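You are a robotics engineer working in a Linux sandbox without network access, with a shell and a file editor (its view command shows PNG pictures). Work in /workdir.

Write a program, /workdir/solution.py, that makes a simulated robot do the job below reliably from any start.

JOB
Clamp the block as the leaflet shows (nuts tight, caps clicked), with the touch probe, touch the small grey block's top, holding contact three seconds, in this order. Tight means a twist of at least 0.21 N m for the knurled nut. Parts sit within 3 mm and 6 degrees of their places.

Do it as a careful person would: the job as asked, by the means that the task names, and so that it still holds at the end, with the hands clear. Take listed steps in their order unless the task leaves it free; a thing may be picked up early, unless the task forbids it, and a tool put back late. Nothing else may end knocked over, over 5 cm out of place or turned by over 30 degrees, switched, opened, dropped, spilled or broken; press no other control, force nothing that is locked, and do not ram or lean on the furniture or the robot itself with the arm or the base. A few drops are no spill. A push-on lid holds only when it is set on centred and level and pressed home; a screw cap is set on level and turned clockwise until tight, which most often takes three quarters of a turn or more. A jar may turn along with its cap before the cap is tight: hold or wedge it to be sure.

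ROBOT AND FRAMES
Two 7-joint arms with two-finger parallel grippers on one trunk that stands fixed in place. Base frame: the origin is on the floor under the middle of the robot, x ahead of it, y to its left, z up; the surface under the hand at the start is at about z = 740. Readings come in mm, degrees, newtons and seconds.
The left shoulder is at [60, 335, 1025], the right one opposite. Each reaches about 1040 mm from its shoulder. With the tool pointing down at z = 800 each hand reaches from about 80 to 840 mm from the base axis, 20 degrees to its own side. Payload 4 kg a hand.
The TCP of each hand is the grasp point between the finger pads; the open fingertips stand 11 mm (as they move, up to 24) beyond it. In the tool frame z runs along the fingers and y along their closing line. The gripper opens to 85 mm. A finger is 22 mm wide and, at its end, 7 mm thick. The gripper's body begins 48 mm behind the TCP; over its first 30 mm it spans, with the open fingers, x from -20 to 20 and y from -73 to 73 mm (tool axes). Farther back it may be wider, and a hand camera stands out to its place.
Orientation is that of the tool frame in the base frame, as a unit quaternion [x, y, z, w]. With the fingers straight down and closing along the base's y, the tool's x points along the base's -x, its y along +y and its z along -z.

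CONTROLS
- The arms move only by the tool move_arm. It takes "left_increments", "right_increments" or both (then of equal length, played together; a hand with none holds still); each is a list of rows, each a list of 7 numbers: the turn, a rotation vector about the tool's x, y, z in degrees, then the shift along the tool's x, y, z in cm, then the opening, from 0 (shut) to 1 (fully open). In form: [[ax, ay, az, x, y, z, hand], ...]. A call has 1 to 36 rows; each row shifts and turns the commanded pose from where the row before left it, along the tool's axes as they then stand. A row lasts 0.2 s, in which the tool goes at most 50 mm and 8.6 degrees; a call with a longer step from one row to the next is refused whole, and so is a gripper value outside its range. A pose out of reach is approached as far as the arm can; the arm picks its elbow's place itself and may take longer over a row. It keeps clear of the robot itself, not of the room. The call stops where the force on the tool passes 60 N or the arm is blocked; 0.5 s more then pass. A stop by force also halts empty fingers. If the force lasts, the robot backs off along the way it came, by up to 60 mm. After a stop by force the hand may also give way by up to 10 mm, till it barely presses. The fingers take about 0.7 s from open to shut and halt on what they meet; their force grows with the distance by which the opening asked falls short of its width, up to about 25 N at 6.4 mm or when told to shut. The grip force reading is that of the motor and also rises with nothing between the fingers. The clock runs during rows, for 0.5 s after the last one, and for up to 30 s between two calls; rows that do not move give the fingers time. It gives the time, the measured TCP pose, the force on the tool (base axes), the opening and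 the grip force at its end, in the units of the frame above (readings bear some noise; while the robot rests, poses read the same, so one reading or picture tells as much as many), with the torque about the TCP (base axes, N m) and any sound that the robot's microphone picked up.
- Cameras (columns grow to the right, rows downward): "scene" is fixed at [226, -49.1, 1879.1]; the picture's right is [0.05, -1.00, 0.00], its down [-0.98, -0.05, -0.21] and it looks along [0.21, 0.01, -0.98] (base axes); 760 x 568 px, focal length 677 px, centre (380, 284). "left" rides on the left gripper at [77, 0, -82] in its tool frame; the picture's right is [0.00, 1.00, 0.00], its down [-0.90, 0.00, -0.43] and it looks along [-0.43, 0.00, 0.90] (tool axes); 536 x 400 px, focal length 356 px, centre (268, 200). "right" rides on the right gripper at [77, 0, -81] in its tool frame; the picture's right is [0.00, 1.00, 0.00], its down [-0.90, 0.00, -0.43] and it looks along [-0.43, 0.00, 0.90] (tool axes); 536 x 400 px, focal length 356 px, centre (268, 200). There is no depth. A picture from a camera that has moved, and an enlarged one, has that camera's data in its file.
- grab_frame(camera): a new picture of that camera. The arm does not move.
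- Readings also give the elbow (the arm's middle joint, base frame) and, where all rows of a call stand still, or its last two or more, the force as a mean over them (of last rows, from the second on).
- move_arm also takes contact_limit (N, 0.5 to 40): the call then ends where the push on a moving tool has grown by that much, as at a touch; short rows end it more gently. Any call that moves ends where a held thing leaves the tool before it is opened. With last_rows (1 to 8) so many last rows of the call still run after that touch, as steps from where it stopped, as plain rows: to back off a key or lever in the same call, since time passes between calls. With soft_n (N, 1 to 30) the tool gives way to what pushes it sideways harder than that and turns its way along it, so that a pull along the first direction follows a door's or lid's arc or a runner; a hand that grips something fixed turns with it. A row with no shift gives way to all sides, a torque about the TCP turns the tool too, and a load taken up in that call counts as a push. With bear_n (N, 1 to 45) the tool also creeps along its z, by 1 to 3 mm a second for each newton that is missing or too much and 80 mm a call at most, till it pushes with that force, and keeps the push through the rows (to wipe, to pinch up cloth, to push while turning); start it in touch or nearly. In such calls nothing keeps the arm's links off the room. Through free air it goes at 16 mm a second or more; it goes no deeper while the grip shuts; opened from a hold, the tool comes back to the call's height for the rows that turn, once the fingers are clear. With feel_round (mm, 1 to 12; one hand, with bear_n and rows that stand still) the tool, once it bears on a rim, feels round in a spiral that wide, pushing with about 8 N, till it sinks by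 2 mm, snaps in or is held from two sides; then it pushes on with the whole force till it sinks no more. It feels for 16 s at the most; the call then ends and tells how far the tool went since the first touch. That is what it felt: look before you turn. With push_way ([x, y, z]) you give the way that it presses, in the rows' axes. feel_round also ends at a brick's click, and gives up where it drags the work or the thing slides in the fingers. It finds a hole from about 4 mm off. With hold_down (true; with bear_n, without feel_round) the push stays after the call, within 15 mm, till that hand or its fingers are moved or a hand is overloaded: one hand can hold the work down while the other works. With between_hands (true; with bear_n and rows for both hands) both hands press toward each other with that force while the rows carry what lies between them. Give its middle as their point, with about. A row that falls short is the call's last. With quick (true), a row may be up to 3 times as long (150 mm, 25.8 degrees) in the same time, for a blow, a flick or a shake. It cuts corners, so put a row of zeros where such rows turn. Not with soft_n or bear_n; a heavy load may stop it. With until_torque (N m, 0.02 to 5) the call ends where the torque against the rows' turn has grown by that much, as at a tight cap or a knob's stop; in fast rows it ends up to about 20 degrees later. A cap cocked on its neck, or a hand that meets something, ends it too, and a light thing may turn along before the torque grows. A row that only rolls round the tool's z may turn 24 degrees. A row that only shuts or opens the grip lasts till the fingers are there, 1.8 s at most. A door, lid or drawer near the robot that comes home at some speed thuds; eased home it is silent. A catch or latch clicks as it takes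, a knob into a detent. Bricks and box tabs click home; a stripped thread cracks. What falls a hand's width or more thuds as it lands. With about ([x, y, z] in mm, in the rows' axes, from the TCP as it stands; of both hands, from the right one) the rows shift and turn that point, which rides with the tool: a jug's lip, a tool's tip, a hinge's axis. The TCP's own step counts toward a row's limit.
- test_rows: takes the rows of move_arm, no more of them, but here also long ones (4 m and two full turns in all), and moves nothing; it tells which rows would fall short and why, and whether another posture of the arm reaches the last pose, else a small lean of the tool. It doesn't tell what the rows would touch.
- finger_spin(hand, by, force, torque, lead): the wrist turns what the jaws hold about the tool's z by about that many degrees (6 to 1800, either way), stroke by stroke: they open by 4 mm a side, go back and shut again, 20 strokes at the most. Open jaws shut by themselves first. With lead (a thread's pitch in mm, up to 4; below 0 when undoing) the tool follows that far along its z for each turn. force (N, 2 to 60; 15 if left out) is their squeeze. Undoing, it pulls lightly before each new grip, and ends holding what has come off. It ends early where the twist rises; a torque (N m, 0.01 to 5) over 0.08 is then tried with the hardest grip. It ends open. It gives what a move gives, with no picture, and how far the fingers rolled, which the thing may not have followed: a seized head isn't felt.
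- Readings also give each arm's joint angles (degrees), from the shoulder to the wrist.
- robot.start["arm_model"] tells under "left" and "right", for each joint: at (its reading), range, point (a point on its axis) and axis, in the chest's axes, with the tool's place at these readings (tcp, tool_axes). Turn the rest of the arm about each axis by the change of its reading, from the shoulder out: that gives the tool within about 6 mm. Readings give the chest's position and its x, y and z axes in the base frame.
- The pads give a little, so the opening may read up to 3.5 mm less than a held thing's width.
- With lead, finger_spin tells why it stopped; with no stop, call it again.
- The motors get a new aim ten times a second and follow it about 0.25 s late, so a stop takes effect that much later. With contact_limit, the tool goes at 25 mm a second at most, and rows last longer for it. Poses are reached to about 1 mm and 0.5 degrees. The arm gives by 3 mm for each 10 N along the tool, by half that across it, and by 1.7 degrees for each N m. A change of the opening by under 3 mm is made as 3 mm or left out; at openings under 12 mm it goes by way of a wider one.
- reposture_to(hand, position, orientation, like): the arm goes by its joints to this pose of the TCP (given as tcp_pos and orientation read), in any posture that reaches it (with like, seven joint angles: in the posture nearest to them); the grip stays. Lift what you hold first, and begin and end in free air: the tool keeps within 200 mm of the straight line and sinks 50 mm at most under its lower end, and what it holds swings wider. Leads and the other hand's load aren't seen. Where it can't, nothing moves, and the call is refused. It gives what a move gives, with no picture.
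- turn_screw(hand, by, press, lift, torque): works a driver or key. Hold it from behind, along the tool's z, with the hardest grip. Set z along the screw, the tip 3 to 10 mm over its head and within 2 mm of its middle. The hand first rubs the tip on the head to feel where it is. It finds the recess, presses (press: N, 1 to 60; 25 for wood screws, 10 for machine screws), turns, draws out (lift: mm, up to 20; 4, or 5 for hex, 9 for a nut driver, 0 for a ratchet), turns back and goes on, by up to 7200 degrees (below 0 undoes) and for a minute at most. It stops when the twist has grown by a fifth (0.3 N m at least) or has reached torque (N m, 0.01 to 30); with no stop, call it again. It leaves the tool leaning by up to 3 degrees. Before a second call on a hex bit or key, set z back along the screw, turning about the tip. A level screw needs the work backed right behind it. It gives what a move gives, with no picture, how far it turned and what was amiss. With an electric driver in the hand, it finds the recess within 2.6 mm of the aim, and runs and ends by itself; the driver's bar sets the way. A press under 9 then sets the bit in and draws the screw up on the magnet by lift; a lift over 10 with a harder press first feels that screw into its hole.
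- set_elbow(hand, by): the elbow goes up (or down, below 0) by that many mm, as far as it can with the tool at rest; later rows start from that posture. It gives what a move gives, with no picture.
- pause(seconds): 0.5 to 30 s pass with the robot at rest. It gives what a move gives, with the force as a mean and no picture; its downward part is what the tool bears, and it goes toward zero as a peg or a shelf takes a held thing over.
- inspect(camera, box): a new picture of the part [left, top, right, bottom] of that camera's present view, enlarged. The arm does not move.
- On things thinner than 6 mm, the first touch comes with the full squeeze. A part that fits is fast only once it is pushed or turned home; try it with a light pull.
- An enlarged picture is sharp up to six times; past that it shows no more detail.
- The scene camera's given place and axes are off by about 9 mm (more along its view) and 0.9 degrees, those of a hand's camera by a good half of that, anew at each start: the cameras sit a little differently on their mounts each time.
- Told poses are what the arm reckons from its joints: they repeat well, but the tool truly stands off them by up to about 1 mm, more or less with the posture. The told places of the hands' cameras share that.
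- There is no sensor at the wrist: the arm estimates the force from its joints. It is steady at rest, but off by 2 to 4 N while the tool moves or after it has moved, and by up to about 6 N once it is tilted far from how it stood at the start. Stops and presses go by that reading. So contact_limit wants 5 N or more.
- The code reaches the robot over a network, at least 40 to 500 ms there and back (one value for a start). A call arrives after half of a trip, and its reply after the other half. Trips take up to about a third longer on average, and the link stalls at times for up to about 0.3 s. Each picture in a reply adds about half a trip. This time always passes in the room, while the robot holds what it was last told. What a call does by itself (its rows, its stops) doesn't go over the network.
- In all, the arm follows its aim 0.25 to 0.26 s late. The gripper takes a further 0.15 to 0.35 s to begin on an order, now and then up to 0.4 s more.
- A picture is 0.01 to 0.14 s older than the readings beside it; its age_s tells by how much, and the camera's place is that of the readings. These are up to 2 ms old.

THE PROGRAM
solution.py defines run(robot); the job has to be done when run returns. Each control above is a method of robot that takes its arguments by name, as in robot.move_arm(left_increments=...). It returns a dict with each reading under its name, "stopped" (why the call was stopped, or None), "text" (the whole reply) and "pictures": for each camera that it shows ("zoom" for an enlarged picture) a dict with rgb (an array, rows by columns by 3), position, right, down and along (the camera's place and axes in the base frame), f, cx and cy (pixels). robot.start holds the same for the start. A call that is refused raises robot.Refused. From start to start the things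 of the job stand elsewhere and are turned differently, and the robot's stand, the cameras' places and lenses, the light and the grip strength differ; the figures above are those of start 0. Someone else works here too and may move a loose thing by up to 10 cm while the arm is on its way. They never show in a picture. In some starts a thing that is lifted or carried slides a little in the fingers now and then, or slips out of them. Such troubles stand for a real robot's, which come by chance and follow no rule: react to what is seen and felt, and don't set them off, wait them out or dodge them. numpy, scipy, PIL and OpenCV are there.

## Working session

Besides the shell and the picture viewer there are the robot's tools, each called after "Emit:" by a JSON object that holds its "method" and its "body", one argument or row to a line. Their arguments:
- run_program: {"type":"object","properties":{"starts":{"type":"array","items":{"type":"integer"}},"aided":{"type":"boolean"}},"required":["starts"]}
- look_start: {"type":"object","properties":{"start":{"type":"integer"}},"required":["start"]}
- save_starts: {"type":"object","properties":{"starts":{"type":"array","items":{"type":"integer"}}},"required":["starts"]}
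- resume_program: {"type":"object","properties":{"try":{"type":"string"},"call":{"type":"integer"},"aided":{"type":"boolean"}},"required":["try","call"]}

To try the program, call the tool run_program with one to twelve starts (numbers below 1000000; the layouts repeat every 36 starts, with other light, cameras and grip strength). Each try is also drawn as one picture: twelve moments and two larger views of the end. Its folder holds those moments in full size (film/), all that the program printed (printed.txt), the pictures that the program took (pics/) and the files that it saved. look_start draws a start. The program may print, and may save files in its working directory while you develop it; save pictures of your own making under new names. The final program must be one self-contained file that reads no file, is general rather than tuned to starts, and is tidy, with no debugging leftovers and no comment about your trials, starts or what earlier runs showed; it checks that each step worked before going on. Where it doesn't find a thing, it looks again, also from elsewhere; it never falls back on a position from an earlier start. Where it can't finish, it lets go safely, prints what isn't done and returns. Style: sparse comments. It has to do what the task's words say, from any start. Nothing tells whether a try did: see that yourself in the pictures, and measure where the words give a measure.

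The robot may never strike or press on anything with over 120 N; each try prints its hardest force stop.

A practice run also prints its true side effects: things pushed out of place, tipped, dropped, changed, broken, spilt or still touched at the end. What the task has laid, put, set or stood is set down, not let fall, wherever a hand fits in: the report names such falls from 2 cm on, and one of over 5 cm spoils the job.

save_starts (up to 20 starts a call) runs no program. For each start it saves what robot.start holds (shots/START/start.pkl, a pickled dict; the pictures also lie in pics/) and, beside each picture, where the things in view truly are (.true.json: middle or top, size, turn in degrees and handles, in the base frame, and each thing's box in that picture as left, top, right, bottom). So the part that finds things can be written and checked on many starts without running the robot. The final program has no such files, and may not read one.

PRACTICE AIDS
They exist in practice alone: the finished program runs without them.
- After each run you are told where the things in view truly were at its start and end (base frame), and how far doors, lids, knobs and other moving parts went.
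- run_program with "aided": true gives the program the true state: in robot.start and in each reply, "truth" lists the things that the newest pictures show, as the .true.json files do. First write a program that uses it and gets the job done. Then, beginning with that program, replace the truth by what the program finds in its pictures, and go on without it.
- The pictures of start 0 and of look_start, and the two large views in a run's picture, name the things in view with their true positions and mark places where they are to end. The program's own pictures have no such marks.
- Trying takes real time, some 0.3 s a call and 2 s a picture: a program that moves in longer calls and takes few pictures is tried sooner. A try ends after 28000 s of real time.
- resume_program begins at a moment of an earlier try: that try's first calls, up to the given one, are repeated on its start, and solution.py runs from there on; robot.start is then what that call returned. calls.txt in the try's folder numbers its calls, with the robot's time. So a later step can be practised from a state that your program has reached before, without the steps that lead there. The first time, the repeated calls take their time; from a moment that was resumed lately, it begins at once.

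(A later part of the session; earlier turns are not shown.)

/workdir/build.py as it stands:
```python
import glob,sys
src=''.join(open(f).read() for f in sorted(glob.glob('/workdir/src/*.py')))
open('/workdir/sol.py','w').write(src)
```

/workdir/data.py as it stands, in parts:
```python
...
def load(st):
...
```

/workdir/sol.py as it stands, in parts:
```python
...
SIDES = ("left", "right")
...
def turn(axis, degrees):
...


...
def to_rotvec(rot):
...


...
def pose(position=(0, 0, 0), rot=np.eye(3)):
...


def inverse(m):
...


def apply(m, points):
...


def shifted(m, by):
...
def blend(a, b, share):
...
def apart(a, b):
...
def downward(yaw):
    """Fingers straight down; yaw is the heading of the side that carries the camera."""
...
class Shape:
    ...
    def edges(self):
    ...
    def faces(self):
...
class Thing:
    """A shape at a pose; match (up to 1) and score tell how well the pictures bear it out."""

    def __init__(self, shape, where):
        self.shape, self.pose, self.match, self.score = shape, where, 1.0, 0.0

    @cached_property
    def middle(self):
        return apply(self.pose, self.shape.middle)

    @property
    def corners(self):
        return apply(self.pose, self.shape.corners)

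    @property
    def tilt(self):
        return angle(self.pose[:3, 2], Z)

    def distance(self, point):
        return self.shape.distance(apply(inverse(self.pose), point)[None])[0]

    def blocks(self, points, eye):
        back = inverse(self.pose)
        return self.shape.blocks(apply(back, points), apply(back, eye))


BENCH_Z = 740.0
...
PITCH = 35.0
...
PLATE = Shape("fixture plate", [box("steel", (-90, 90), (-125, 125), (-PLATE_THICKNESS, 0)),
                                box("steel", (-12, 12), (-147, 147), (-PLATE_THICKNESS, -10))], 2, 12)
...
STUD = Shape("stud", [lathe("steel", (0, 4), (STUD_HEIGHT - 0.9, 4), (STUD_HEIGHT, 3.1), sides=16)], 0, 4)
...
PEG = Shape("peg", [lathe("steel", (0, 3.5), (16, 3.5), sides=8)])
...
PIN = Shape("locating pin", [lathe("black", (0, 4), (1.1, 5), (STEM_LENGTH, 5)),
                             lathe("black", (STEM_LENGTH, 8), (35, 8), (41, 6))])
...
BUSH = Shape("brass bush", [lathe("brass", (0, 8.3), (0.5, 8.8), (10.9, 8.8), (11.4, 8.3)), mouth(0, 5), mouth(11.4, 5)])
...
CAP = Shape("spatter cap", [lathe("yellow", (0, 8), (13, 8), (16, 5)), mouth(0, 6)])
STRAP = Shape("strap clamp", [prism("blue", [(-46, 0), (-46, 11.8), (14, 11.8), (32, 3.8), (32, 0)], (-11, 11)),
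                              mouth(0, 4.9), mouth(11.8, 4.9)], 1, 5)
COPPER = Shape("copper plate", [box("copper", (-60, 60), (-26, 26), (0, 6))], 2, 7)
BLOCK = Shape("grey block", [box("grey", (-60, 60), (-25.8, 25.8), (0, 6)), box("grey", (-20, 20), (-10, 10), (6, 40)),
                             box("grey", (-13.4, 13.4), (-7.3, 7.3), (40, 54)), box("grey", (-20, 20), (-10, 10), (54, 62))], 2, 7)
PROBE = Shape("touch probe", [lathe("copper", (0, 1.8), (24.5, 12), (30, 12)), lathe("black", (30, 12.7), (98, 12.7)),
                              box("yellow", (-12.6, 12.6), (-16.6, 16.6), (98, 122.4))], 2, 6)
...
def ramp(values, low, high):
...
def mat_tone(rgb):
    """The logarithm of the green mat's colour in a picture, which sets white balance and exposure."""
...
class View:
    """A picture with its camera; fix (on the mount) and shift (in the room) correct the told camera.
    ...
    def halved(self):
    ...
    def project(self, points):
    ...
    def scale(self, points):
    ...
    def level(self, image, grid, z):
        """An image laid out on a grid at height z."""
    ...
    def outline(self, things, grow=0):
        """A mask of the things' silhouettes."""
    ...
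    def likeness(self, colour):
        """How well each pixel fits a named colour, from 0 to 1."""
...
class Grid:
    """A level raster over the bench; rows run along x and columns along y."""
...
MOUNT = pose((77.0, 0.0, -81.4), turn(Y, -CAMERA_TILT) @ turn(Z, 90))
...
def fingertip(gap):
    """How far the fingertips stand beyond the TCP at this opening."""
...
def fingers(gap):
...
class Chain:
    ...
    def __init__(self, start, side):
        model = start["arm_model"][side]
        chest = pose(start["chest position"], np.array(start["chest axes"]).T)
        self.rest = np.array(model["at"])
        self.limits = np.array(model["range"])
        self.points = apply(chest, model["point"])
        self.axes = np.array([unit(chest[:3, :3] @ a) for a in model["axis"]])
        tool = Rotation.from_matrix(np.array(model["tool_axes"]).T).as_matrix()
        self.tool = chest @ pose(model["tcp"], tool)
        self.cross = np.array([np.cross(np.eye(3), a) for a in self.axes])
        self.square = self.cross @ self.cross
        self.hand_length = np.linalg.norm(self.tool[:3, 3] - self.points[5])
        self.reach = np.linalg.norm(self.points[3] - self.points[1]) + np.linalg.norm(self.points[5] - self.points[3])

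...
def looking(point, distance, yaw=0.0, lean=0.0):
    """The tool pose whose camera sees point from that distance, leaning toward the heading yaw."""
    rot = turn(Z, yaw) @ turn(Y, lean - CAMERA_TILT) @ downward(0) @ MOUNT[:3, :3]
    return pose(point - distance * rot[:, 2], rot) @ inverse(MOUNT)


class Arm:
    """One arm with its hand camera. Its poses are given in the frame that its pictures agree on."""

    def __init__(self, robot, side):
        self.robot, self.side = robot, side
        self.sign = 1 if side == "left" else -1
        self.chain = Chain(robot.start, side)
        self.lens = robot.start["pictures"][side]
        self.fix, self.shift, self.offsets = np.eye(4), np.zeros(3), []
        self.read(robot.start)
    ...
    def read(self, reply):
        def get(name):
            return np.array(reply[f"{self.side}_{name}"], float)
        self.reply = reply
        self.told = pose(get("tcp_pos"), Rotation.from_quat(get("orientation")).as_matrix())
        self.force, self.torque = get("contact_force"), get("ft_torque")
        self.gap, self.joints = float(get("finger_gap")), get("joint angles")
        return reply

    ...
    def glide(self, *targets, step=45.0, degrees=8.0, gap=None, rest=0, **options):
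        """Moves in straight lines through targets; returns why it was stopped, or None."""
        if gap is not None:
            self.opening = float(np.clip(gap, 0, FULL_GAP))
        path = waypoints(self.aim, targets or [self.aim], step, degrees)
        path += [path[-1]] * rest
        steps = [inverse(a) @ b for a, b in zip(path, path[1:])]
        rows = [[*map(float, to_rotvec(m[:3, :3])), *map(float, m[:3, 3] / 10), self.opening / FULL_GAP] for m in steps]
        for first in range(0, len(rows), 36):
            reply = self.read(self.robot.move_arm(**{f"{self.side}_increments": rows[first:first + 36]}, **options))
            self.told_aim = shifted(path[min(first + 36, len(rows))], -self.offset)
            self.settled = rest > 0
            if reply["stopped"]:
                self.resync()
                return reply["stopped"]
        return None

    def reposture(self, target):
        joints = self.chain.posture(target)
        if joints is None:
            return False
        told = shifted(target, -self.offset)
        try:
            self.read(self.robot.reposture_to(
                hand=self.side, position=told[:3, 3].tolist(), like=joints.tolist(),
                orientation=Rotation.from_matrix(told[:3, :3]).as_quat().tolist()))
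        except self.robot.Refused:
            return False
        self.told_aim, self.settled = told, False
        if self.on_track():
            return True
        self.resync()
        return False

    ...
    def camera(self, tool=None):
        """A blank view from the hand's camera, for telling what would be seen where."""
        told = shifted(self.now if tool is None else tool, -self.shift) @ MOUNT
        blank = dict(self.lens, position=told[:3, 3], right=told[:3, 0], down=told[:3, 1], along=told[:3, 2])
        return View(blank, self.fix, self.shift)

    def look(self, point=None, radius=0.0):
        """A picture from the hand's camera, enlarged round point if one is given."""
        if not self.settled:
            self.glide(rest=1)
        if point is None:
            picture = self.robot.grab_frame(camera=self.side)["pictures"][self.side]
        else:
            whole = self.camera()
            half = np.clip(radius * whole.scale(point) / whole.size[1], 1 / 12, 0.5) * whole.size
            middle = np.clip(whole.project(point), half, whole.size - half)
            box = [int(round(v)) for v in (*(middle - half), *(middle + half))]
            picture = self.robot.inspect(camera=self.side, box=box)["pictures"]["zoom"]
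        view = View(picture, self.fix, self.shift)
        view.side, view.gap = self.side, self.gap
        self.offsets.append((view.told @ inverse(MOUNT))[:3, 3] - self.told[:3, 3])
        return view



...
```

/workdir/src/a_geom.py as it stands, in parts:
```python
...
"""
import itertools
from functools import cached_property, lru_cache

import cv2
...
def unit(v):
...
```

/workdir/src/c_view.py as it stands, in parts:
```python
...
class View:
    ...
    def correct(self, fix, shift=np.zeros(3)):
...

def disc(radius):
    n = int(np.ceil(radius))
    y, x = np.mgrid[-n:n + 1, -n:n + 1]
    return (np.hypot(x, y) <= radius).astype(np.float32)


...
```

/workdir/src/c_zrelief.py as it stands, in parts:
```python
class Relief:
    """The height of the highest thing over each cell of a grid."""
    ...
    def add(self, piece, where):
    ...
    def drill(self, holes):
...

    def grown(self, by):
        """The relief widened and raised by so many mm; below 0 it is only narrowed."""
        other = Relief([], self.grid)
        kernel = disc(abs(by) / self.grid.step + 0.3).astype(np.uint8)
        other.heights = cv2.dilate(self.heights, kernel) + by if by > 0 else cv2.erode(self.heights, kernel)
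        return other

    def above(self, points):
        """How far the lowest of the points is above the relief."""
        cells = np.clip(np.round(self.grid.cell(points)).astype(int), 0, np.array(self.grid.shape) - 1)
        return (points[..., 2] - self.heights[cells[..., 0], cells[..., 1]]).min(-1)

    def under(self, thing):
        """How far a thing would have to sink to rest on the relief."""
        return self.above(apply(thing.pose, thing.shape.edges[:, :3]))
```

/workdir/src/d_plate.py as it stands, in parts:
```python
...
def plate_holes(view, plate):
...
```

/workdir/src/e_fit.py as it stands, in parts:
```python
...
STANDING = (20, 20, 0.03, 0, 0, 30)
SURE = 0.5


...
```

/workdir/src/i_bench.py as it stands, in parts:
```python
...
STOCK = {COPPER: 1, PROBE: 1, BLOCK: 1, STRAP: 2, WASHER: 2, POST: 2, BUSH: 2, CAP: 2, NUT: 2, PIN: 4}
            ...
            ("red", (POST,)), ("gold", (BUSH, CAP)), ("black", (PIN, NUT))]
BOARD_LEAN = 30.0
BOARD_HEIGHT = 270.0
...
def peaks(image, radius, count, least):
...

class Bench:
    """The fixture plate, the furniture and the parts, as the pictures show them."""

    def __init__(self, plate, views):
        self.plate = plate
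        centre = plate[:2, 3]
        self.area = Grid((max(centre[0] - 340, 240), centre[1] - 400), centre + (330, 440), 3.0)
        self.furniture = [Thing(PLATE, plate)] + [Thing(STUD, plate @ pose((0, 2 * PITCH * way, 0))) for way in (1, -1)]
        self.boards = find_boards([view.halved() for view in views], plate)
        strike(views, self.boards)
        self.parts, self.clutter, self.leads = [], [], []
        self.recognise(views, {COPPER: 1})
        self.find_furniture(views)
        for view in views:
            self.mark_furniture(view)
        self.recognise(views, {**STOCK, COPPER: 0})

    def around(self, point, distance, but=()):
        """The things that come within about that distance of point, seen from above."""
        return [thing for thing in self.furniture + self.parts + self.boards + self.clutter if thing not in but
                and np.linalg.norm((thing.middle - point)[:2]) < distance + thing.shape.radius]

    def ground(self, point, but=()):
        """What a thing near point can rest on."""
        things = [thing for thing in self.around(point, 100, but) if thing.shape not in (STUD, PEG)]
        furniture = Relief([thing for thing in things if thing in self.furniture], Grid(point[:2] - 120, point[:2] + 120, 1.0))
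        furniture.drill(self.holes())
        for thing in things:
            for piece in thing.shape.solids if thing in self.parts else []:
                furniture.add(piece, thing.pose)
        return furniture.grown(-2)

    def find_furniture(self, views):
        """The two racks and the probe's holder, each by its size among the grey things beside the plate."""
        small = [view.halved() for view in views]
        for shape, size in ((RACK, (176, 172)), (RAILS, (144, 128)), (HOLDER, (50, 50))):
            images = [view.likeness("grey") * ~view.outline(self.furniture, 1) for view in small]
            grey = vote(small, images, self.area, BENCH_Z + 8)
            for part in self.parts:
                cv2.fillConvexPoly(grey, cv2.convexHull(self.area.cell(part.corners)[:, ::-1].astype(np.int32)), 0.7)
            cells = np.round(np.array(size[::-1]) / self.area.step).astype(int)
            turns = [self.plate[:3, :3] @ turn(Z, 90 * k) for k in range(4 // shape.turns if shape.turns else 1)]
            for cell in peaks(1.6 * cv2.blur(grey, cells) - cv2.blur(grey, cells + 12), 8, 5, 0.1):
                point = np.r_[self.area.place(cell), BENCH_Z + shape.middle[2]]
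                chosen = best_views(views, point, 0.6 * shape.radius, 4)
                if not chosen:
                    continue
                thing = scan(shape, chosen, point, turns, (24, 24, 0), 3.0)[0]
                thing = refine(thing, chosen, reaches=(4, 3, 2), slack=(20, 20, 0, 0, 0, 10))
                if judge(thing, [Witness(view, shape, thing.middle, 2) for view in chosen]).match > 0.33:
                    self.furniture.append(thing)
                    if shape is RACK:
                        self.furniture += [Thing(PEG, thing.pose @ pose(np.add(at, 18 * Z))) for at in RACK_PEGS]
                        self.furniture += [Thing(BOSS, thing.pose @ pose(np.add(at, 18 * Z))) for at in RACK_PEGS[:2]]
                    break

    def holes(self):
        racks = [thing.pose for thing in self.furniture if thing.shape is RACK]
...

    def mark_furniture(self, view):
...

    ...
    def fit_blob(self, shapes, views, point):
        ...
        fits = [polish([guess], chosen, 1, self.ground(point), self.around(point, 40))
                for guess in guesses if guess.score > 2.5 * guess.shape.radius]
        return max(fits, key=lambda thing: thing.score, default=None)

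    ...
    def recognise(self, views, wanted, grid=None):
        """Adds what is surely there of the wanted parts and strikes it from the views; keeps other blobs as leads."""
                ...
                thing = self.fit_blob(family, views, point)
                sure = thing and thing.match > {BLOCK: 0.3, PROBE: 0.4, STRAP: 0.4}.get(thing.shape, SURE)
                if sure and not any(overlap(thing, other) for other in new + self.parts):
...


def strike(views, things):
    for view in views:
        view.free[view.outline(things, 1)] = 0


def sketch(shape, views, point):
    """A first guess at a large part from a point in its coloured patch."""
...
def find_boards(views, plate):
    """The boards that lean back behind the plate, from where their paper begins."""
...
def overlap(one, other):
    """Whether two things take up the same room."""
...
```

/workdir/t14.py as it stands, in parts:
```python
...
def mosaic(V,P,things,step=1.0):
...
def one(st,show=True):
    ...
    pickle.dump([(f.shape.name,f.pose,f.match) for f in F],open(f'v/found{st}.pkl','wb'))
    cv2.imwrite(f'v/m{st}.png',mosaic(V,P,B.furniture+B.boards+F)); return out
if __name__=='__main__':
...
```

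```bash
cd /workdir; mkdir -p bak; cp -r src bak/src_$(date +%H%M); cat > src/h_arm.py <<'E'


# ---------------------------------------------------------------- arms

class Mishap(Exception):
    """A step did not go as meant; the work can go on from a new look."""


class Chain:
    """An arm as shoulder, elbow and wrist, with the elbow straight up.

    Its angles are the wrist's bearing, the bends of shoulder and elbow, and the wrist's twist, bend and roll.
    """

    def __init__(self, start, side):
        model = start["arm_model"][side]
        shoulder, elbow, wrist = np.array(model["point"])[[1, 3, 5]]
        links = np.array([elbow - shoulder, wrist - elbow, model["tcp"] - wrist])
        axes = np.array(model["axis"])
        self.shoulder = apply(pose(start["chest position"], np.array(start["chest axes"]).T), shoulder)
        self.upper, self.fore, self.hand = np.linalg.norm(links, axis=1)
        self.signs = np.sign([axes[0, 2], 1, 1, axes[4] @ links[1], 1, axes[6] @ links[2]])

    def angles(self, tools):
        tools = np.reshape(tools, (-1, 4, 4))
        wrist = tools[:, :3, 3] - self.hand * tools[:, :3, 2] - self.shoulder
        reach, bearing = np.linalg.norm(wrist, axis=1), np.arctan2(wrist[:, 1], wrist[:, 0])
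        bend = np.arccos(np.clip((reach ** 2 - self.upper ** 2 - self.fore ** 2) / (2 * self.upper * self.fore), -1, 1))
        lean = np.arccos(wrist[:, 2] / reach) - np.arctan2(self.fore * np.sin(bend), self.upper + self.fore * np.cos(bend))
        rot = Rotation.from_euler("ZY", np.c_[bearing, lean + bend]).inv().as_matrix() @ tools[:, :3, :3]
        return np.degrees(np.c_[bearing, lean, bend, np.arctan2(rot[:, 1, 2], rot[:, 0, 2]),
                                np.arccos(np.clip(rot[:, 2, 2], -1, 1)), np.arctan2(-rot[:, 2, 1], rot[:, 2, 0])])

    def joints(self, tool):
        return np.insert(self.angles(tool)[0] * self.signs, 2, 0)

    def strain(self, tools):
        """How awkward each pose is for the arm; infinite where it is out of reach."""
        _, _, elbow, twist, bend, roll = np.abs(self.angles(tools)).T
        within = (elbow > 13) & (elbow < 135) & (twist < 115) & (bend > 12) & (bend < 108) & (roll < 152)
        return np.where(within, 2 * ramp(elbow, 35, 13) + 2 * ramp(bend, 30, 12) + ramp(twist, 45, 115)
                        + (roll / 120) ** 2, np.inf)

    def turning(self, start, end, shares):
        """Rotations between two poses that keep the wrist within its range."""
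        first, last = self.angles([start, end])
        a = first + np.outer(shares, last - first)
        rot = Rotation.from_euler("ZY", np.c_[a[:, 0], a[:, 1] + a[:, 2]], degrees=True)
        return (rot * Rotation.from_euler("ZYZ", a[:, 3:] + [0, 0, 180], degrees=True)).as_matrix()


def waypoints(start, targets, step, degrees):
    path = [start]
    for target in targets:
        origin = path[-1]
        distance, rotation = apart(origin, target)
        count = max(1, int(np.ceil(max(distance / step, rotation / degrees))))
        path += [blend(origin, target, (i + 1) / count) for i in range(count)]
    return path


def looking(point, distance, yaw=0.0, lean=0.0):
    """The tool pose whose camera sees point from that distance, leaning toward the heading yaw."""
    rot = turn(Z, yaw) @ turn(Y, lean - CAMERA_TILT) @ downward(0) @ MOUNT[:3, :3]
    return pose(point - distance * rot[:, 2], rot) @ inverse(MOUNT)


class Arm:
    """One arm with its hand camera. Its poses are given in the frame that its pictures agree on."""

    def __init__(self, robot, side):
        self.robot, self.side = robot, side
        self.sign = 1 if side == "left" else -1
        self.chain = Chain(robot.start, side)
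        self.lens = robot.start["pictures"][side]
        self.fix, self.shift, self.offsets = np.eye(4), np.zeros(3), []
        self.mat = mat_tone(self.lens["rgb"])
        self.read(robot.start)
        self.resync()
        self.opening = min(self.gap, FULL_GAP)
        self.settled = True
        self.load = None

    def read(self, reply):
        def get(name):
            return np.array(reply[f"{self.side}_{name}"], float)
        self.reply = reply
        self.told = pose(get("tcp_pos"), Rotation.from_quat(get("orientation")).as_matrix())
        self.force, self.torque, self.gap = get("contact_force"), get("ft_torque"), float(get("finger_gap"))
        return reply

    def call(self, control, **options):
        """Runs a control that leaves the arm wherever it ends."""
        self.read(getattr(self.robot, control)(hand=self.side, **options))
        self.resync()
        return self.reply

    @property
    def offset(self):
        return self.shift + (np.mean(self.offsets[-30:], 0) if self.offsets else 0)

    @property
    def now(self):
        return shifted(self.told, self.offset)

    @property
    def aim(self):
        return shifted(self.told_aim, self.offset)

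    def resync(self):
        self.told_aim = self.told.copy()

    def on_track(self):
        distance, rotation = apart(self.told, self.told_aim)
        return distance < 3 and rotation < 1.2

    def glide(self, *targets, step=45.0, degrees=8.0, gap=None, rest=0, **options):
        """Moves in straight lines through targets; returns why it was stopped, or None."""
        if gap is not None:
            self.opening = float(np.clip(gap, 0, FULL_GAP))
        path = waypoints(self.aim, targets or [self.aim], step, degrees)
        path += [path[-1]] * rest
        steps = [inverse(a) @ b for a, b in zip(path, path[1:])]
        rows = [[*map(float, to_rotvec(m[:3, :3])), *map(float, m[:3, 3] / 10), self.opening / FULL_GAP] for m in steps]
        self.settled = rest > 0 or not targets
        for first in range(0, len(rows), 36):
            reply = self.read(self.robot.move_arm(**{f"{self.side}_increments": rows[first:first + 36]}, **options))
            self.told_aim = shifted(path[min(first + 36, len(rows))], -self.offset)
            if reply["stopped"]:
                self.resync()
                return reply["stopped"]
        return None

    def reposture(self, target):
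        told = shifted(target, -self.offset)
        try:
            self.call("reposture_to", position=told[:3, 3].tolist(), like=self.chain.joints(target).tolist(),
                      orientation=Rotation.from_matrix(told[:3, :3]).as_quat().tolist())
        except self.robot.Refused as refusal:
            raise Mishap(f"the {self.side} arm cannot get there: {refusal}")
        self.told_aim, self.settled = told, False

    def camera(self):
        """A blank view from the hand's camera, for telling what would be seen where."""
        told = shifted(self.now, -self.shift) @ MOUNT
        blank = dict(self.lens, position=told[:3, 3], right=told[:3, 0], down=told[:3, 1], along=told[:3, 2])
        return View(blank, self.fix, self.shift)

    def look(self, point=None, radius=0.0):
        """A picture from the hand's camera, enlarged round point if one is given."""
        if not self.settled:
            self.glide()
        if point is None:
            picture = self.robot.grab_frame(camera=self.side)["pictures"][self.side]
        else:
            whole = self.camera()
            half = np.clip(radius * whole.scale(point) / whole.size[1], 1 / 12, 0.5) * whole.size
            middle = np.clip(whole.project(point), half, whole.size - half)
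            box = [int(round(v)) for v in (*(middle - half), *(middle + half))]
            picture = self.robot.inspect(camera=self.side, box=box)["pictures"]["zoom"]
        view = View(picture, self.fix, self.shift, self.mat)
        tool = view.told @ inverse(MOUNT)
        self.offsets.append(tool[:3, 3] - self.told[:3, 3])
        hand = Thing(fingers(round(self.gap)), shifted(tool, self.shift))
        view.free[view.outline([hand], 2 if self.calibrated else 16)] = 0
        return view
E
grep -n "calibrated" src/*.py | head; cat runs/011_start2/printed.txt | head -30; sed -n 1,60p t3.py | head -5
```

```text
src/h_arm.py:165:        view.free[view.outline([hand], 2 if self.calibrated else 16)] = 0
from dev import *
from tile import tile
def calib(pics):
    obs=[];plate=None
    for pic in pics:
```

```bash
cd /workdir; python3 - <<'E'
s=open('src/h_arm.py').read()
a=s.index("        view = View(picture, self.fix, self.shift, self.mat)")
s=s[:a]+'''        view = View(picture)
        view.gap = self.gap
        self.offsets.append((view.told @ inverse(MOUNT))[:3, 3] - self.told[:3, 3])
        return self.adopt(view)

    def adopt(self, view):
        """Gives a view what is known of this camera, and masks the fingers in it."""
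        view.correct(self.fix, self.shift)
        view.mat = self.mat
        view.free[:] = 1
        strike([view], [Thing(fingers(round(view.gap, 1)), shifted(view.told @ inverse(MOUNT), self.shift))], 3)
        return view
'''
open('src/h_arm.py','w').write(s)
s=open('src/i_bench.py').read()
s=s.replace('''def strike(views, things):
    for view in views:
        view.free[view.outline(things, 1)] = 0


''','')
s=s.replace("if guess.score > 2.5 * guess.shape.radius]","if guess.score > 1.5 * guess.shape.radius]")
s=s.replace("{BLOCK: 0.3, PROBE: 0.4, STRAP: 0.4}","{BLOCK: 0.3, PROBE: 0.4, STRAP: 0.4, BUSH: 0.68}")
open('src/i_bench.py','w').write(s)
s=open('src/c_view.py').read()
s=s.replace('''def disc(radius):''','''def strike(views, things, grow=1):
    for view in views:
        view.free[view.outline(things, grow)] = 0


def disc(radius):''')
open('src/c_view.py','w').write(s)
E
python3 build.py; cat > t17.py <<'E'
from dev import *
s=pickle.load(open('shots/0/start.pkl','rb'))
for side in SIDES:
    c=Chain(s,side); T=looking(np.array([520,80,740]),420,0,0); print(c.joints(T),c.strain(T))
    T2=pose((600,0,800),downward(100)); print(c.joints(T2)); print(c.turning(T,T2,[0,1])-[T[:3,:3],T2[:3,:3]])
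E
python3 t17.py | head -12; grep -n "^left 70 40" runs/012_start0/log.txt;  python3 t14.py
```

```text
[ 41.22  12.43   0.    96.73  20.86  52.95 -51.25] [0.18]
[  31.87   57.41    0.     59.43    0.     63.16 -131.87]
[[[ 0. -0. -0.]
  [-0.  0.  0.]
  [-0. -0. -0.]]

 [[ 0.  0.  0.]
  [ 0. -0. -0.]
  [-0.  0. -0.]]]
[ 55.13  27.93   0.    73.82  23.01  64.85 -62.56] [0.27]
[31.93 56.99  0.   60.37 -0.   62.64 68.07]
[[[ 0.  0.  0.]
8:left 70 40 0 0 0 True [ 33.9  27.   -7.5  76.2  22.8  58.7 -48.6] 5 36.8 37
0: 15s [cap t0 lead 0 0.94] lack cap1
11: 12s [pin t90 lead 1 0.65] [nut t39 lead 0 0.79] lack nut1 pin1
12: 19s [block t7 lead 0 0.72] [post t72 lead 0 0.80] lack block1 post1 nut1
13: 14s [pin t90 lead 0 0.67] lack pin1
14: 14s [block t10 lead 0 0.74] [clamp t0 lead 0 0.63] lack block1 clamp1 cap1
15: 18s [pin t90 lead 0 0.65] [post t180 lead 0 1.01] [nut t0 lead NONE [513.0, 305.0, 766.0]] lack post1 cap1 nut1 pin1
18: 16s [pin t90 lead 0 0.67] [pin t45 lead 1 0.60] lack cap1 pin2
4: 20s [pin t90 lead 0 0.66] [block t0 lead 0 0.74] [clamp t0 lead 0 0.52] [cap t0 lead 0 1.07] lack block1 clamp1 cap2 pin1
6: 14s [pin t90 lead 0 0.66] [post t180 lead 0 0.97] [bush t0 lead 0 1.14] lack post1 bush1 pin1
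7: 13s [pin t90 lead 2 0.59] [pin t0 lead 0 0.60] [plate t0 lead 0 0.75] [cap t0 lead 1 1.01] lack plate1 cap2 pin2
8: 12s [post t55 lead 0 0.92] [cap t0 lead 0 1.10] lack post1 cap2
9: 12s [bush t90 lead 2 0.82] [cap t0 lead 0 1.07] lack bush1 cap2
19: 20s [post t180 lead 0 0.89]
    BAD spatter cap [628.0, 114.0, 748.0] tilt 90: err [-0.  0.  0.] tilt 0 m0.51 [nut t90 lead 0 0.68] lack post1 cap1 nut1
21: 11s [pin t45 lead 0 0.65] [pin t0 lead 1 0.61] lack cap1 pin2
22: 14s
    BAD knurled nut [511.0, 420.0, 751.0] tilt 33: err [ 0.  3. -3.] tilt 0 m0.56 [cap t0 lead 0 1.10] lack cap1
25: 13s [plate t0 lead 0 0.78] [post t71 lead 0 0.85] [cap t89 lead 0 0.79] lack plate1 post1 cap1
28: 12s [pin t90 lead 0 0.66] lack pin1
29: 17s [block t15 lead 0 0.72] lack block1
31: 16s [pin t51 lead 0 0.63] [post t72 lead 0 0.72] [cap t0 lead 1 1.07] lack post1 cap2 pin1
32: 11s [pin t0 lead 1 0.57] [nut t124 lead 0 0.64] [cap t0 lead 1 1.08] lack cap2 nut1 pin1
34: 10s [pin t90 lead 0 0.66] lack pin1
```

```bash
cd /workdir; cat > src/j_plan.py <<'E'


# ---------------------------------------------------------------- grips and plans

BANDS = {PIN: (15, 35, 16), POST: (15.5, 26.2, 19), BUSH: (0.5, 10.9, 17.6), WASHER: (0.4, 3.6, 22.6),
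         NUT: (6, 15.4, 30.4), CAP: (0, 13, 16), PROBE: (55, 75, 25.4)}
MARGINS = ((1, 5.0), (2.5, 2.0), (6, 0.0))
HOP_COST = 10.0
TRAVEL_Z = BENCH_Z + 110


class Grip:
    """A way to hold a shape: the pads close on point, which lies depth behind their tips."""

    def __init__(self, point, depth, width, tilt=0, yaw=0, cost=0.0):
        rot = turn(Z, yaw) @ turn(Y, tilt) @ downward(0)
        self.tool = pose(point + rot[:, 2] * (depth - fingertip(width)), rot)
        self.width, self.tilt, self.cost = width, tilt, cost


def round_grips(shape):
    low, high, width = BANDS[shape]
    axis = np.linspace(low, high, 20)[:, None] * Z
    for tilt, height, depth in itertools.product(range(-165, 181, 15), np.linspace(low, high, 5), (2.6, 5, 8, 12)):
        grip = Grip(height * Z, depth, width, tilt)
        x, _, z = apply(inverse(grip.tool), axis).T
        inside = np.minimum(PAD_WIDTH / 2 - np.abs(x), fingertip(width) - z)
        contact = np.mean(inside > 0) * (high - low)
        grip.cost = 0.25 * max(min(high - low, 14) - contact, 0) + 0.8 * max(6 - inside.max(), 0)
        if contact > min(5, 0.75 * (high - low)) and (shape is not PROBE or depth > 6 and 40 < abs(tilt) < 140):
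            yield grip


@lru_cache(maxsize=None)
def grips(shape):
    if shape in BANDS:
        return list(round_grips(shape))
    if shape is COPPER:
        return [Grip((x, 0, 6), 5, 52, cost=abs(x) / 8) for x in range(-30, 31, 10)]
    if shape is STRAP:
        return [Grip((x, 0, 11.8), 9.8 - abs(tilt) / 7, 22, tilt, yaw, abs(x + 4) / 8 + abs(tilt) / 10)
                for x in (-28, -16, -4, 8) for tilt in (-30, -15, 0, 15, 30) for yaw in (0, 180)]
    return [Grip(58 * Z, 27, width, tilt, yaw, yaw / 30) for tilt in (-30, -15, 0, 15, 30) for yaw, width in ((0, 20), (90, 40))]


@lru_cache(maxsize=None)
def symmetries(shape):
    """The motions that leave a shape as it was, as far as a grip can tell."""
    count = 24 if shape in BANDS else shape.turns
    rolls = [pose(rot=turn(Z, 360 * k / count)) for k in range(count)]
    flip = pose(shape.height * Z, turn(Y, 180))
    return np.array(rolls + [flip @ roll for roll in rolls if shape in (BUSH, WASHER)])


@lru_cache(maxsize=None)
def finger_points(width):
    """Points on the fingers as they close on that width from a little wider."""
    closed, opened = (fingers(gap).edges[:, :3] for gap in (width, width + 5))
    points = np.r_[closed[closed[:, 2] > fingertip(width) - 8], opened + (fingertip(width) - fingertip(width + 5)) * Z]
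    near = points[:, 2] > fingertip(width) - 14
    return np.r_[points[near], points[~near][::2]]


BODY_POINTS = np.r_[HAND_BODY.edges[:, :3], HAND_BODY.faces[:, :3]]
BODY_POINTS = np.r_[BODY_POINTS[BODY_POINTS[:, 2] > -125], BODY_POINTS[BODY_POINTS[:, 2] <= -125][::4]]


def placed(tools, points):
    """The points at each of several poses."""
    return points @ tools[:, :3, :3].transpose(0, 2, 1) + tools[:, None, :3, 3]


def squared(thing):
    """The pose of a round thing rolled so that its y is level."""
    if thing.shape not in BANDS:
        return thing.pose
    axis = thing.pose[:3, 2]
    y = unit(np.cross(Z, axis)) if abs(axis[2]) < 0.9999 else unit(np.cross(axis, X))
    return pose(thing.pose[:3, 3], np.c_[np.cross(y, axis), y, axis])


class Stance:
    """A part at rest, with the cost of each way to hold it there.

    It may be let go up to drop mm higher where the fingers lack room; with plumb only a straight grip will do.
    """

    def __init__(self, thing, bench, arms, but=(), drop=0.0, plumb=False):
        self.thing, self.drop, self.grips = thing, drop, grips(thing.shape)
        self.tools = squared(thing) @ symmetries(thing.shape) @ np.array([grip.tool for grip in self.grips])[:, None]
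        tilt = np.degrees(np.arccos(np.clip(-self.tools[..., 2, 2], -1, 1)))
        slant = np.degrees(np.arcsin(np.clip(np.abs(self.tools[..., 2, 1]), 0, 1)))
        usable = (tilt < (3 if plumb else 63)) & (slant < 32)
        raised = self.tools[usable]
        raised[:, 2, 3] = TRAVEL_Z + 35
        self.costs = {arm: np.full(usable.shape, np.inf) for arm in arms}
        for arm in arms if usable.any() else []:
            strain = np.maximum(arm.chain.strain(self.tools[usable]), arm.chain.strain(raised))
            self.costs[arm][usable] = strain + (tilt[usable] / 25) ** 2 + slant[usable] / 6
        self.bench, self.but, self.rooms = bench, but, {}

    @cached_property
    def reliefs(self):
        middle = self.thing.middle
        fine = Relief(self.bench.around(middle, 150, self.but), Grid(middle[:2] - 130, middle[:2] + 130, 1.0))
        coarse = Relief(self.bench.around(middle, 400, self.but), Grid(middle[:2] - 400, middle[:2] + 400, 4.0))
        return [fine.widened(margin) for margin, _ in MARGINS], coarse.widened(8)

    def room(self, index):
        """For each roll of a grip: the cost of tight room, the room beside the fingers and the height to let go at."""
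        if index not in self.rooms:
            fine, coarse = self.reliefs
            rolls = np.nonzero(np.isfinite(np.min([cost[index] for cost in self.costs.values()], 0)))[0]
            tools = self.tools[index, rolls]
            pads = placed(tools, finger_points(self.grips[index].width))
            body = 7 - coarse.above(placed(tools, BODY_POINTS))
            table = np.full((self.tools.shape[1], 3), np.inf)
            for relief, (margin, cost) in zip(fine, MARGINS):
                spare = relief.above(pads)
                rise = np.maximum(np.maximum(0.8 - spare, body), 0)
                cost = np.where(rise <= self.drop, cost + 0.7 * rise + ramp(spare, 2.0, 0.8), np.inf)
                better = cost < table[rolls, 0]
                table[rolls[better]] = np.c_[cost, np.full(len(cost), margin), rise][better]
            self.rooms[index] = table
        return self.rooms[index]

    def hold(self, arm, index):
        room = self.room(index)
        roll = np.argmin(self.costs[arm][index] + room[:, 0])
        return Hold(self.costs[arm][index, roll] + room[roll, 0], self.tools[index, roll],
                    self.grips[index].width + 4 + 1.2 * room[roll, 1], room[roll, 2])


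Hold = namedtuple("Hold", "cost tool opening rise")
Hop = namedtuple("Hop", "cost arm grip start pick end place")
NO_HOP = Hop(np.inf, *[None] * 6)


def best_hop(start, end, limit=np.inf):
    """The easiest way for one hand to take a part from one stance to another."""
    bounds = [(bound + start.grips[index].cost + HOP_COST, arm, index) for arm in start.costs
              for index, bound in enumerate(start.costs[arm].min(1) + end.costs[arm].min(1)) if bound < np.inf]
    best = NO_HOP
    for bound, arm, index in sorted(bounds, key=lambda entry: entry[0]):
        if bound >= min(best.cost, limit):
            break
        pick = start.hold(arm, index)
        if pick.cost < np.inf:
            place, grip = end.hold(arm, index), start.grips[index]
            cost = pick.cost + place.cost + grip.cost + HOP_COST
            if cost < best.cost:
                best = Hop(cost, arm, grip, start.thing, pick, end.thing, place)
    return best


def resting(shape, spot, rot):
    where = pose(rot=rot)
    thing = Thing(shape, where)
    return Thing(shape, shifted(where, np.r_[spot - thing.middle[:2], BENCH_Z - thing.corners[:, 2].min()]))


def rests(bench, arms, part, lying=True):
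    """Stances for a part on free places of the bench."""
    shape = part.shape
    ways = [turn(Z, yaw) for yaw in range(0, 360 // shape.turns, 45)] if shape.turns else [np.eye(3)]
    if shape is PROBE or shape in BANDS and lying:
        ways = ways[:shape is not PROBE] + [turn(Z, yaw) @ turn(Y, 90) for yaw in range(0, 360, 45)]
    return [Stance(resting(shape, spot, rot), bench, arms, [part], 5.0 * (shape is not PIN))
            for spot in bench.free_spots(part) for rot in ways]


def plan(bench, arms, part, end):
    """The first hop of the easiest way to bring a part to a stance, with the cost of the whole way."""
    start = Stance(part, bench, arms, [part])
    best = best_hop(start, end)
    if best.cost < 2 * HOP_COST + 2:
        return best
    vias = rests(bench, arms, part)
    firsts, lasts = [best_hop(start, via) for via in vias], [best_hop(via, end) for via in vias]
    for first, last in zip(firsts, lasts):
        if first.cost + last.cost < best.cost:
            best = first._replace(cost=first.cost + last.cost)
    pairs = sorted(itertools.product(range(len(vias)), repeat=2), key=lambda pair: firsts[pair[0]].cost + lasts[pair[1]].cost)
    for one, other in pairs:
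        ends = firsts[one].cost + lasts[other].cost
        if ends + HOP_COST < best.cost:
            cost = ends + best_hop(vias[one], vias[other], best.cost - ends).cost
            if cost < best.cost:
                best = firsts[one]._replace(cost=cost)
    return best
E
python3 - <<'E'
import re
s=open('/workdir/src/a_geom.py').read()
s=s.replace("import itertools\n","import itertools\nfrom collections import namedtuple\n")
open('/workdir/src/a_geom.py','w').write(s)
s=open('/workdir/src/c_zrelief.py').read()
a=s.index("    def grown"); b=s.index("    def above")
s=s[:a]+'''    def widened(self, by):
        """The relief with everything on it wider by so many mm; below 0, narrower."""
        other = Relief([], self.grid)
        other.heights = (cv2.dilate if by > 0 else cv2.erode)(self.heights, disc(abs(by) / self.grid.step + 0.3).astype(np.uint8))
        return other

'''+s[b:]
open('/workdir/src/c_zrelief.py','w').write(s)
s=open('/workdir/src/i_bench.py').read()
s=s.replace("furniture.grown(-2)","furniture.widened(-2)")
open('/workdir/src/i_bench.py','w').write(s)
E
```

```text
(no output)
```

```bash
cd /workdir; python3 - <<'E'
s=open('/workdir/src/i_bench.py').read()
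a=s.index("class Bench:"); b=s.index("    def find_furniture")
s=s[:a]+'''class Bench:
    """The fixture plate, the furniture, the parts that are built in and the loose ones, as the pictures show them."""

    def __init__(self, plate, views):
        self.plate = plate
        centre = plate[:2, 3]
        self.area = Grid((max(centre[0] - 340, 240), centre[1] - 400), centre + (330, 440), 3.0)
        self.furniture = [Thing(PLATE, plate)] + [Thing(STUD, plate @ pose((0, 2 * PITCH * way, 0))) for way in (1, -1)]
        self.boards = find_boards([view.halved() for view in views], plate)
        self.clutter = Relief([], Grid(self.area.low - (0, 150), centre + (360, 590), 4.0))
        self.parts, self.built, self.leads = [], [], []
        strike(views, self.boards)
        self.recognise(views, {COPPER: 1})
        self.find_furniture(views)
        self.sort_out(views)

    def sort_out(self, views):
        """Looks through views of the whole bench for the parts that are missing."""
        for view in views:
            self.mark_furniture(view)
        strike(views, self.boards + self.built + self.parts)
        self.leads = []
        self.recognise(views, {shape: self.lacks(shape) for shape in STOCK})

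    def lacks(self, shape):
        return STOCK[shape] - sum(thing.shape is shape for thing in self.parts + self.built)

    def around(self, point, distance, but=()):
        """The things that come within about that distance of point, seen from above."""
        return [thing for thing in self.furniture + self.built + self.parts + self.boards if thing not in but
                and np.linalg.norm((thing.middle - point)[:2]) < distance + thing.shape.radius]

    def relief(self, point, reach, step, but=()):
        grid = Grid(point[:2] - reach, point[:2] + reach, step)
        relief = Relief(self.around(point, 1.2 * reach, but), grid)
        relief.heights = np.maximum(relief.heights, self.clutter.at(grid.points(0)))
        return relief

    def ground(self, point, but=()):
        """What a thing near point can rest on."""
        things = [thing for thing in self.around(point, 100, but) if thing.shape not in (STUD, PEG)]
        ground = Relief([thing for thing in things if thing in self.furniture], Grid(point[:2] - 120, point[:2] + 120, 1.0))
        ground.drill(self.holes())
        for thing in things:
            for piece in thing.shape.solids if thing not in self.furniture else []:
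                ground.add(piece, thing.pose)
        return ground.widened(-2)

    def free_spots(self, part):
        """Two places on the bare bench with room for a part and a hand, near the middle."""
        hub = np.array([self.plate[0, 3] - 170, self.plate[1, 3] / 2, BENCH_Z])
        relief = self.relief(hub, 400, 5.0, [part])
        points = relief.grid.points(BENCH_Z)
        bare = (relief.heights < BENCH_Z + 1) & (points[..., 0] > 270) & (np.abs(points[..., 1] - self.plate[1, 3]) < 350)
        room = 5 * ndimage.distance_transform_edt(np.pad(bare, 1))[1:-1, 1:-1] - part.shape.radius
        worth = np.where(room > 6, 100 + np.minimum(room, 60) - 0.15 * np.linalg.norm(points - hub, axis=2), 0)
        return [relief.grid.place(cell) for cell in peaks(worth.astype(np.float32), 10, 2, 0)]

    def find_clutter(self, views):
        """Whatever else stands about, as high as no picture shows the bare bench through it."""
        views = [view.halved() for view in views]
        strike(views, self.furniture + self.parts + self.built, 2)
        grid = self.clutter.grid
        standing = grid.points(0)[..., 0] > 260
        for z in BENCH_Z + np.arange(3, 105, 9):
            seen = sum(view.level(view.free, grid, z) for view in views)
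            bare = sum(view.level(view.likeness("floor") * view.free, grid, z) for view in views)
            standing = ndimage.binary_opening(standing & (seen > 0.9) & (bare < 0.6), disc(3))
            self.clutter.heights[standing] = z + 9

'''+s[b:]
s=s.replace('''                sure = thing and thing.match > {BLOCK: 0.3, PROBE: 0.4, STRAP: 0.4, BUSH: 0.68}.get(thing.shape, SURE)
                if sure and not any(overlap(thing, other) for other in new + self.parts):''','''                sure = thing and thing.match > SURE.get(thing.shape, 0.66) and wanted.get(thing.shape, 0) > 0
                if sure and not any(overlap(thing, other) for other in new + self.parts + self.built):''')
s=s.replace("BOARD_LEAN = 30.0","SURE = {BLOCK: 0.33, PROBE: 0.4, COPPER: 0.45, STRAP: 0.5, PIN: 0.5, CAP: 0.6}\nBOARD_LEAN = 30.0")
open('/workdir/src/i_bench.py','w').write(s)
s=open('/workdir/src/e_fit.py').read()
s=s.replace("SURE = 0.5\n","")
open('/workdir/src/e_fit.py','w').write(s)
s=open('/workdir/src/c_zrelief.py').read()
a=s.index("    def above"); b=s.index("    def under")
s=s[:a]+'''    def at(self, points):
        rows, columns = (np.clip(((points[..., k] - self.grid.low[k]) / self.grid.step + 0.5).astype(int), 0, self.grid.shape[k] - 1)
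                         for k in (0, 1))
        return self.heights[rows, columns]

    def above(self, points):
        """How far the lowest of the points is above the relief."""
        return (points[..., 2] - self.at(points)).min(-1)

'''+s[b:]
open('/workdir/src/c_zrelief.py','w').write(s)
s=open('/workdir/src/j_plan.py').read()
a=s.index("        middle = self.thing.middle"); b=s.index("        return [fine.widened")
s=s[:a]+'''        fine, coarse = (self.bench.relief(self.thing.middle, reach, step, self.but) for reach, step in ((130, 1.0), (400, 4.0)))
'''+s[b:]
open('/workdir/src/j_plan.py','w').write(s)
s=open('/workdir/src/d_plate.py').read()
s+='''

def plate_error(view, plate):
    """How far from its place the plate's holes appear in a view, or None if too few show."""
    holes, pixels = plate_holes(view, plate)
    if len(holes) < 3:
        return None
    points = apply(plate, holes)

    def residuals(move):
        return np.r_[((view.project(points + move) - pixels) / view.scale(points)[:, None]).ravel(), 0.2 * move[2]]
    return least_squares(residuals, np.zeros(3), loss="soft_l1", f_scale=0.2).x
'''
open('/workdir/src/d_plate.py','w').write(s)
s=open('/workdir/t14.py').read()
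s=s.replace("    cv2.imwrite(f'v/m{st}.png',mosaic(V,P,B.furniture+B.boards+F)); return out","""    B.find_clutter(V); im=mosaic(V,P,B.furniture+B.boards+F); g=Grid(P[:2,3]-(320,440),P[:2,3]+(330,460),1.0); h=(B.clutter.at(g.points(0))-740)[::-1,::-1]
    im[h>0,2]=np.clip(140+h[h>0],0,255); im[h>0,1]//=2
    for c in peaks(np.ascontiguousarray(h)+cv2.blur(np.ascontiguousarray(h),(31,31))/100,30,12,1): cv2.putText(im,'%d'%h[c],(c[1]-10,c[0]),0,.5,(255,255,255),1)
    cv2.imwrite(f'v/m{st}.png',im); return out""")
open('/workdir/t14.py','w').write(s)
E
python3 build.py; python3 t14.py 0 19 22 25
```

```text
0: furn [('parts', [-3, 240], 0.65), ('rail ', [-17, -218], 0.63), ('probe', [-45, -320], 0.67)] boards 3 (16.7s, 0.0s)  [cap t0 lead 0 0.94] lack cap1
19: furn [('parts', [-3, 240], 0.65), ('probe', [-45, -320], 0.57)] boards 3 (21.8s, 0.0s)  [post t180 lead 0 0.89] [cap t90 lead 0 1.05] [nut t90 lead 0 0.68] lack post1 cap2 nut1
22: furn [('parts', [-3, 240], 0.66), ('rail ', [-18, -218], 0.48), ('probe', [-45, -320], 0.62)] boards 3 (22.9s, 0.0s)  [block t14 lead NONE [653.0, -175.0, 780.0]] [nut t33 lead 0 1.01] [cap t0 lead 0 1.10] lack cap1 nut1
25: furn [('parts', [-3, 240], 0.59), ('rail ', [-18, -218], 0.53), ('probe', [-45, -320], 0.65)] boards 3 (18.3s, 0.0s)  [post t71 lead 0 0.83] [nut t0 lead 0 0.93] [cap t89 lead 0 0.79] lack post1 cap1 nut1
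```

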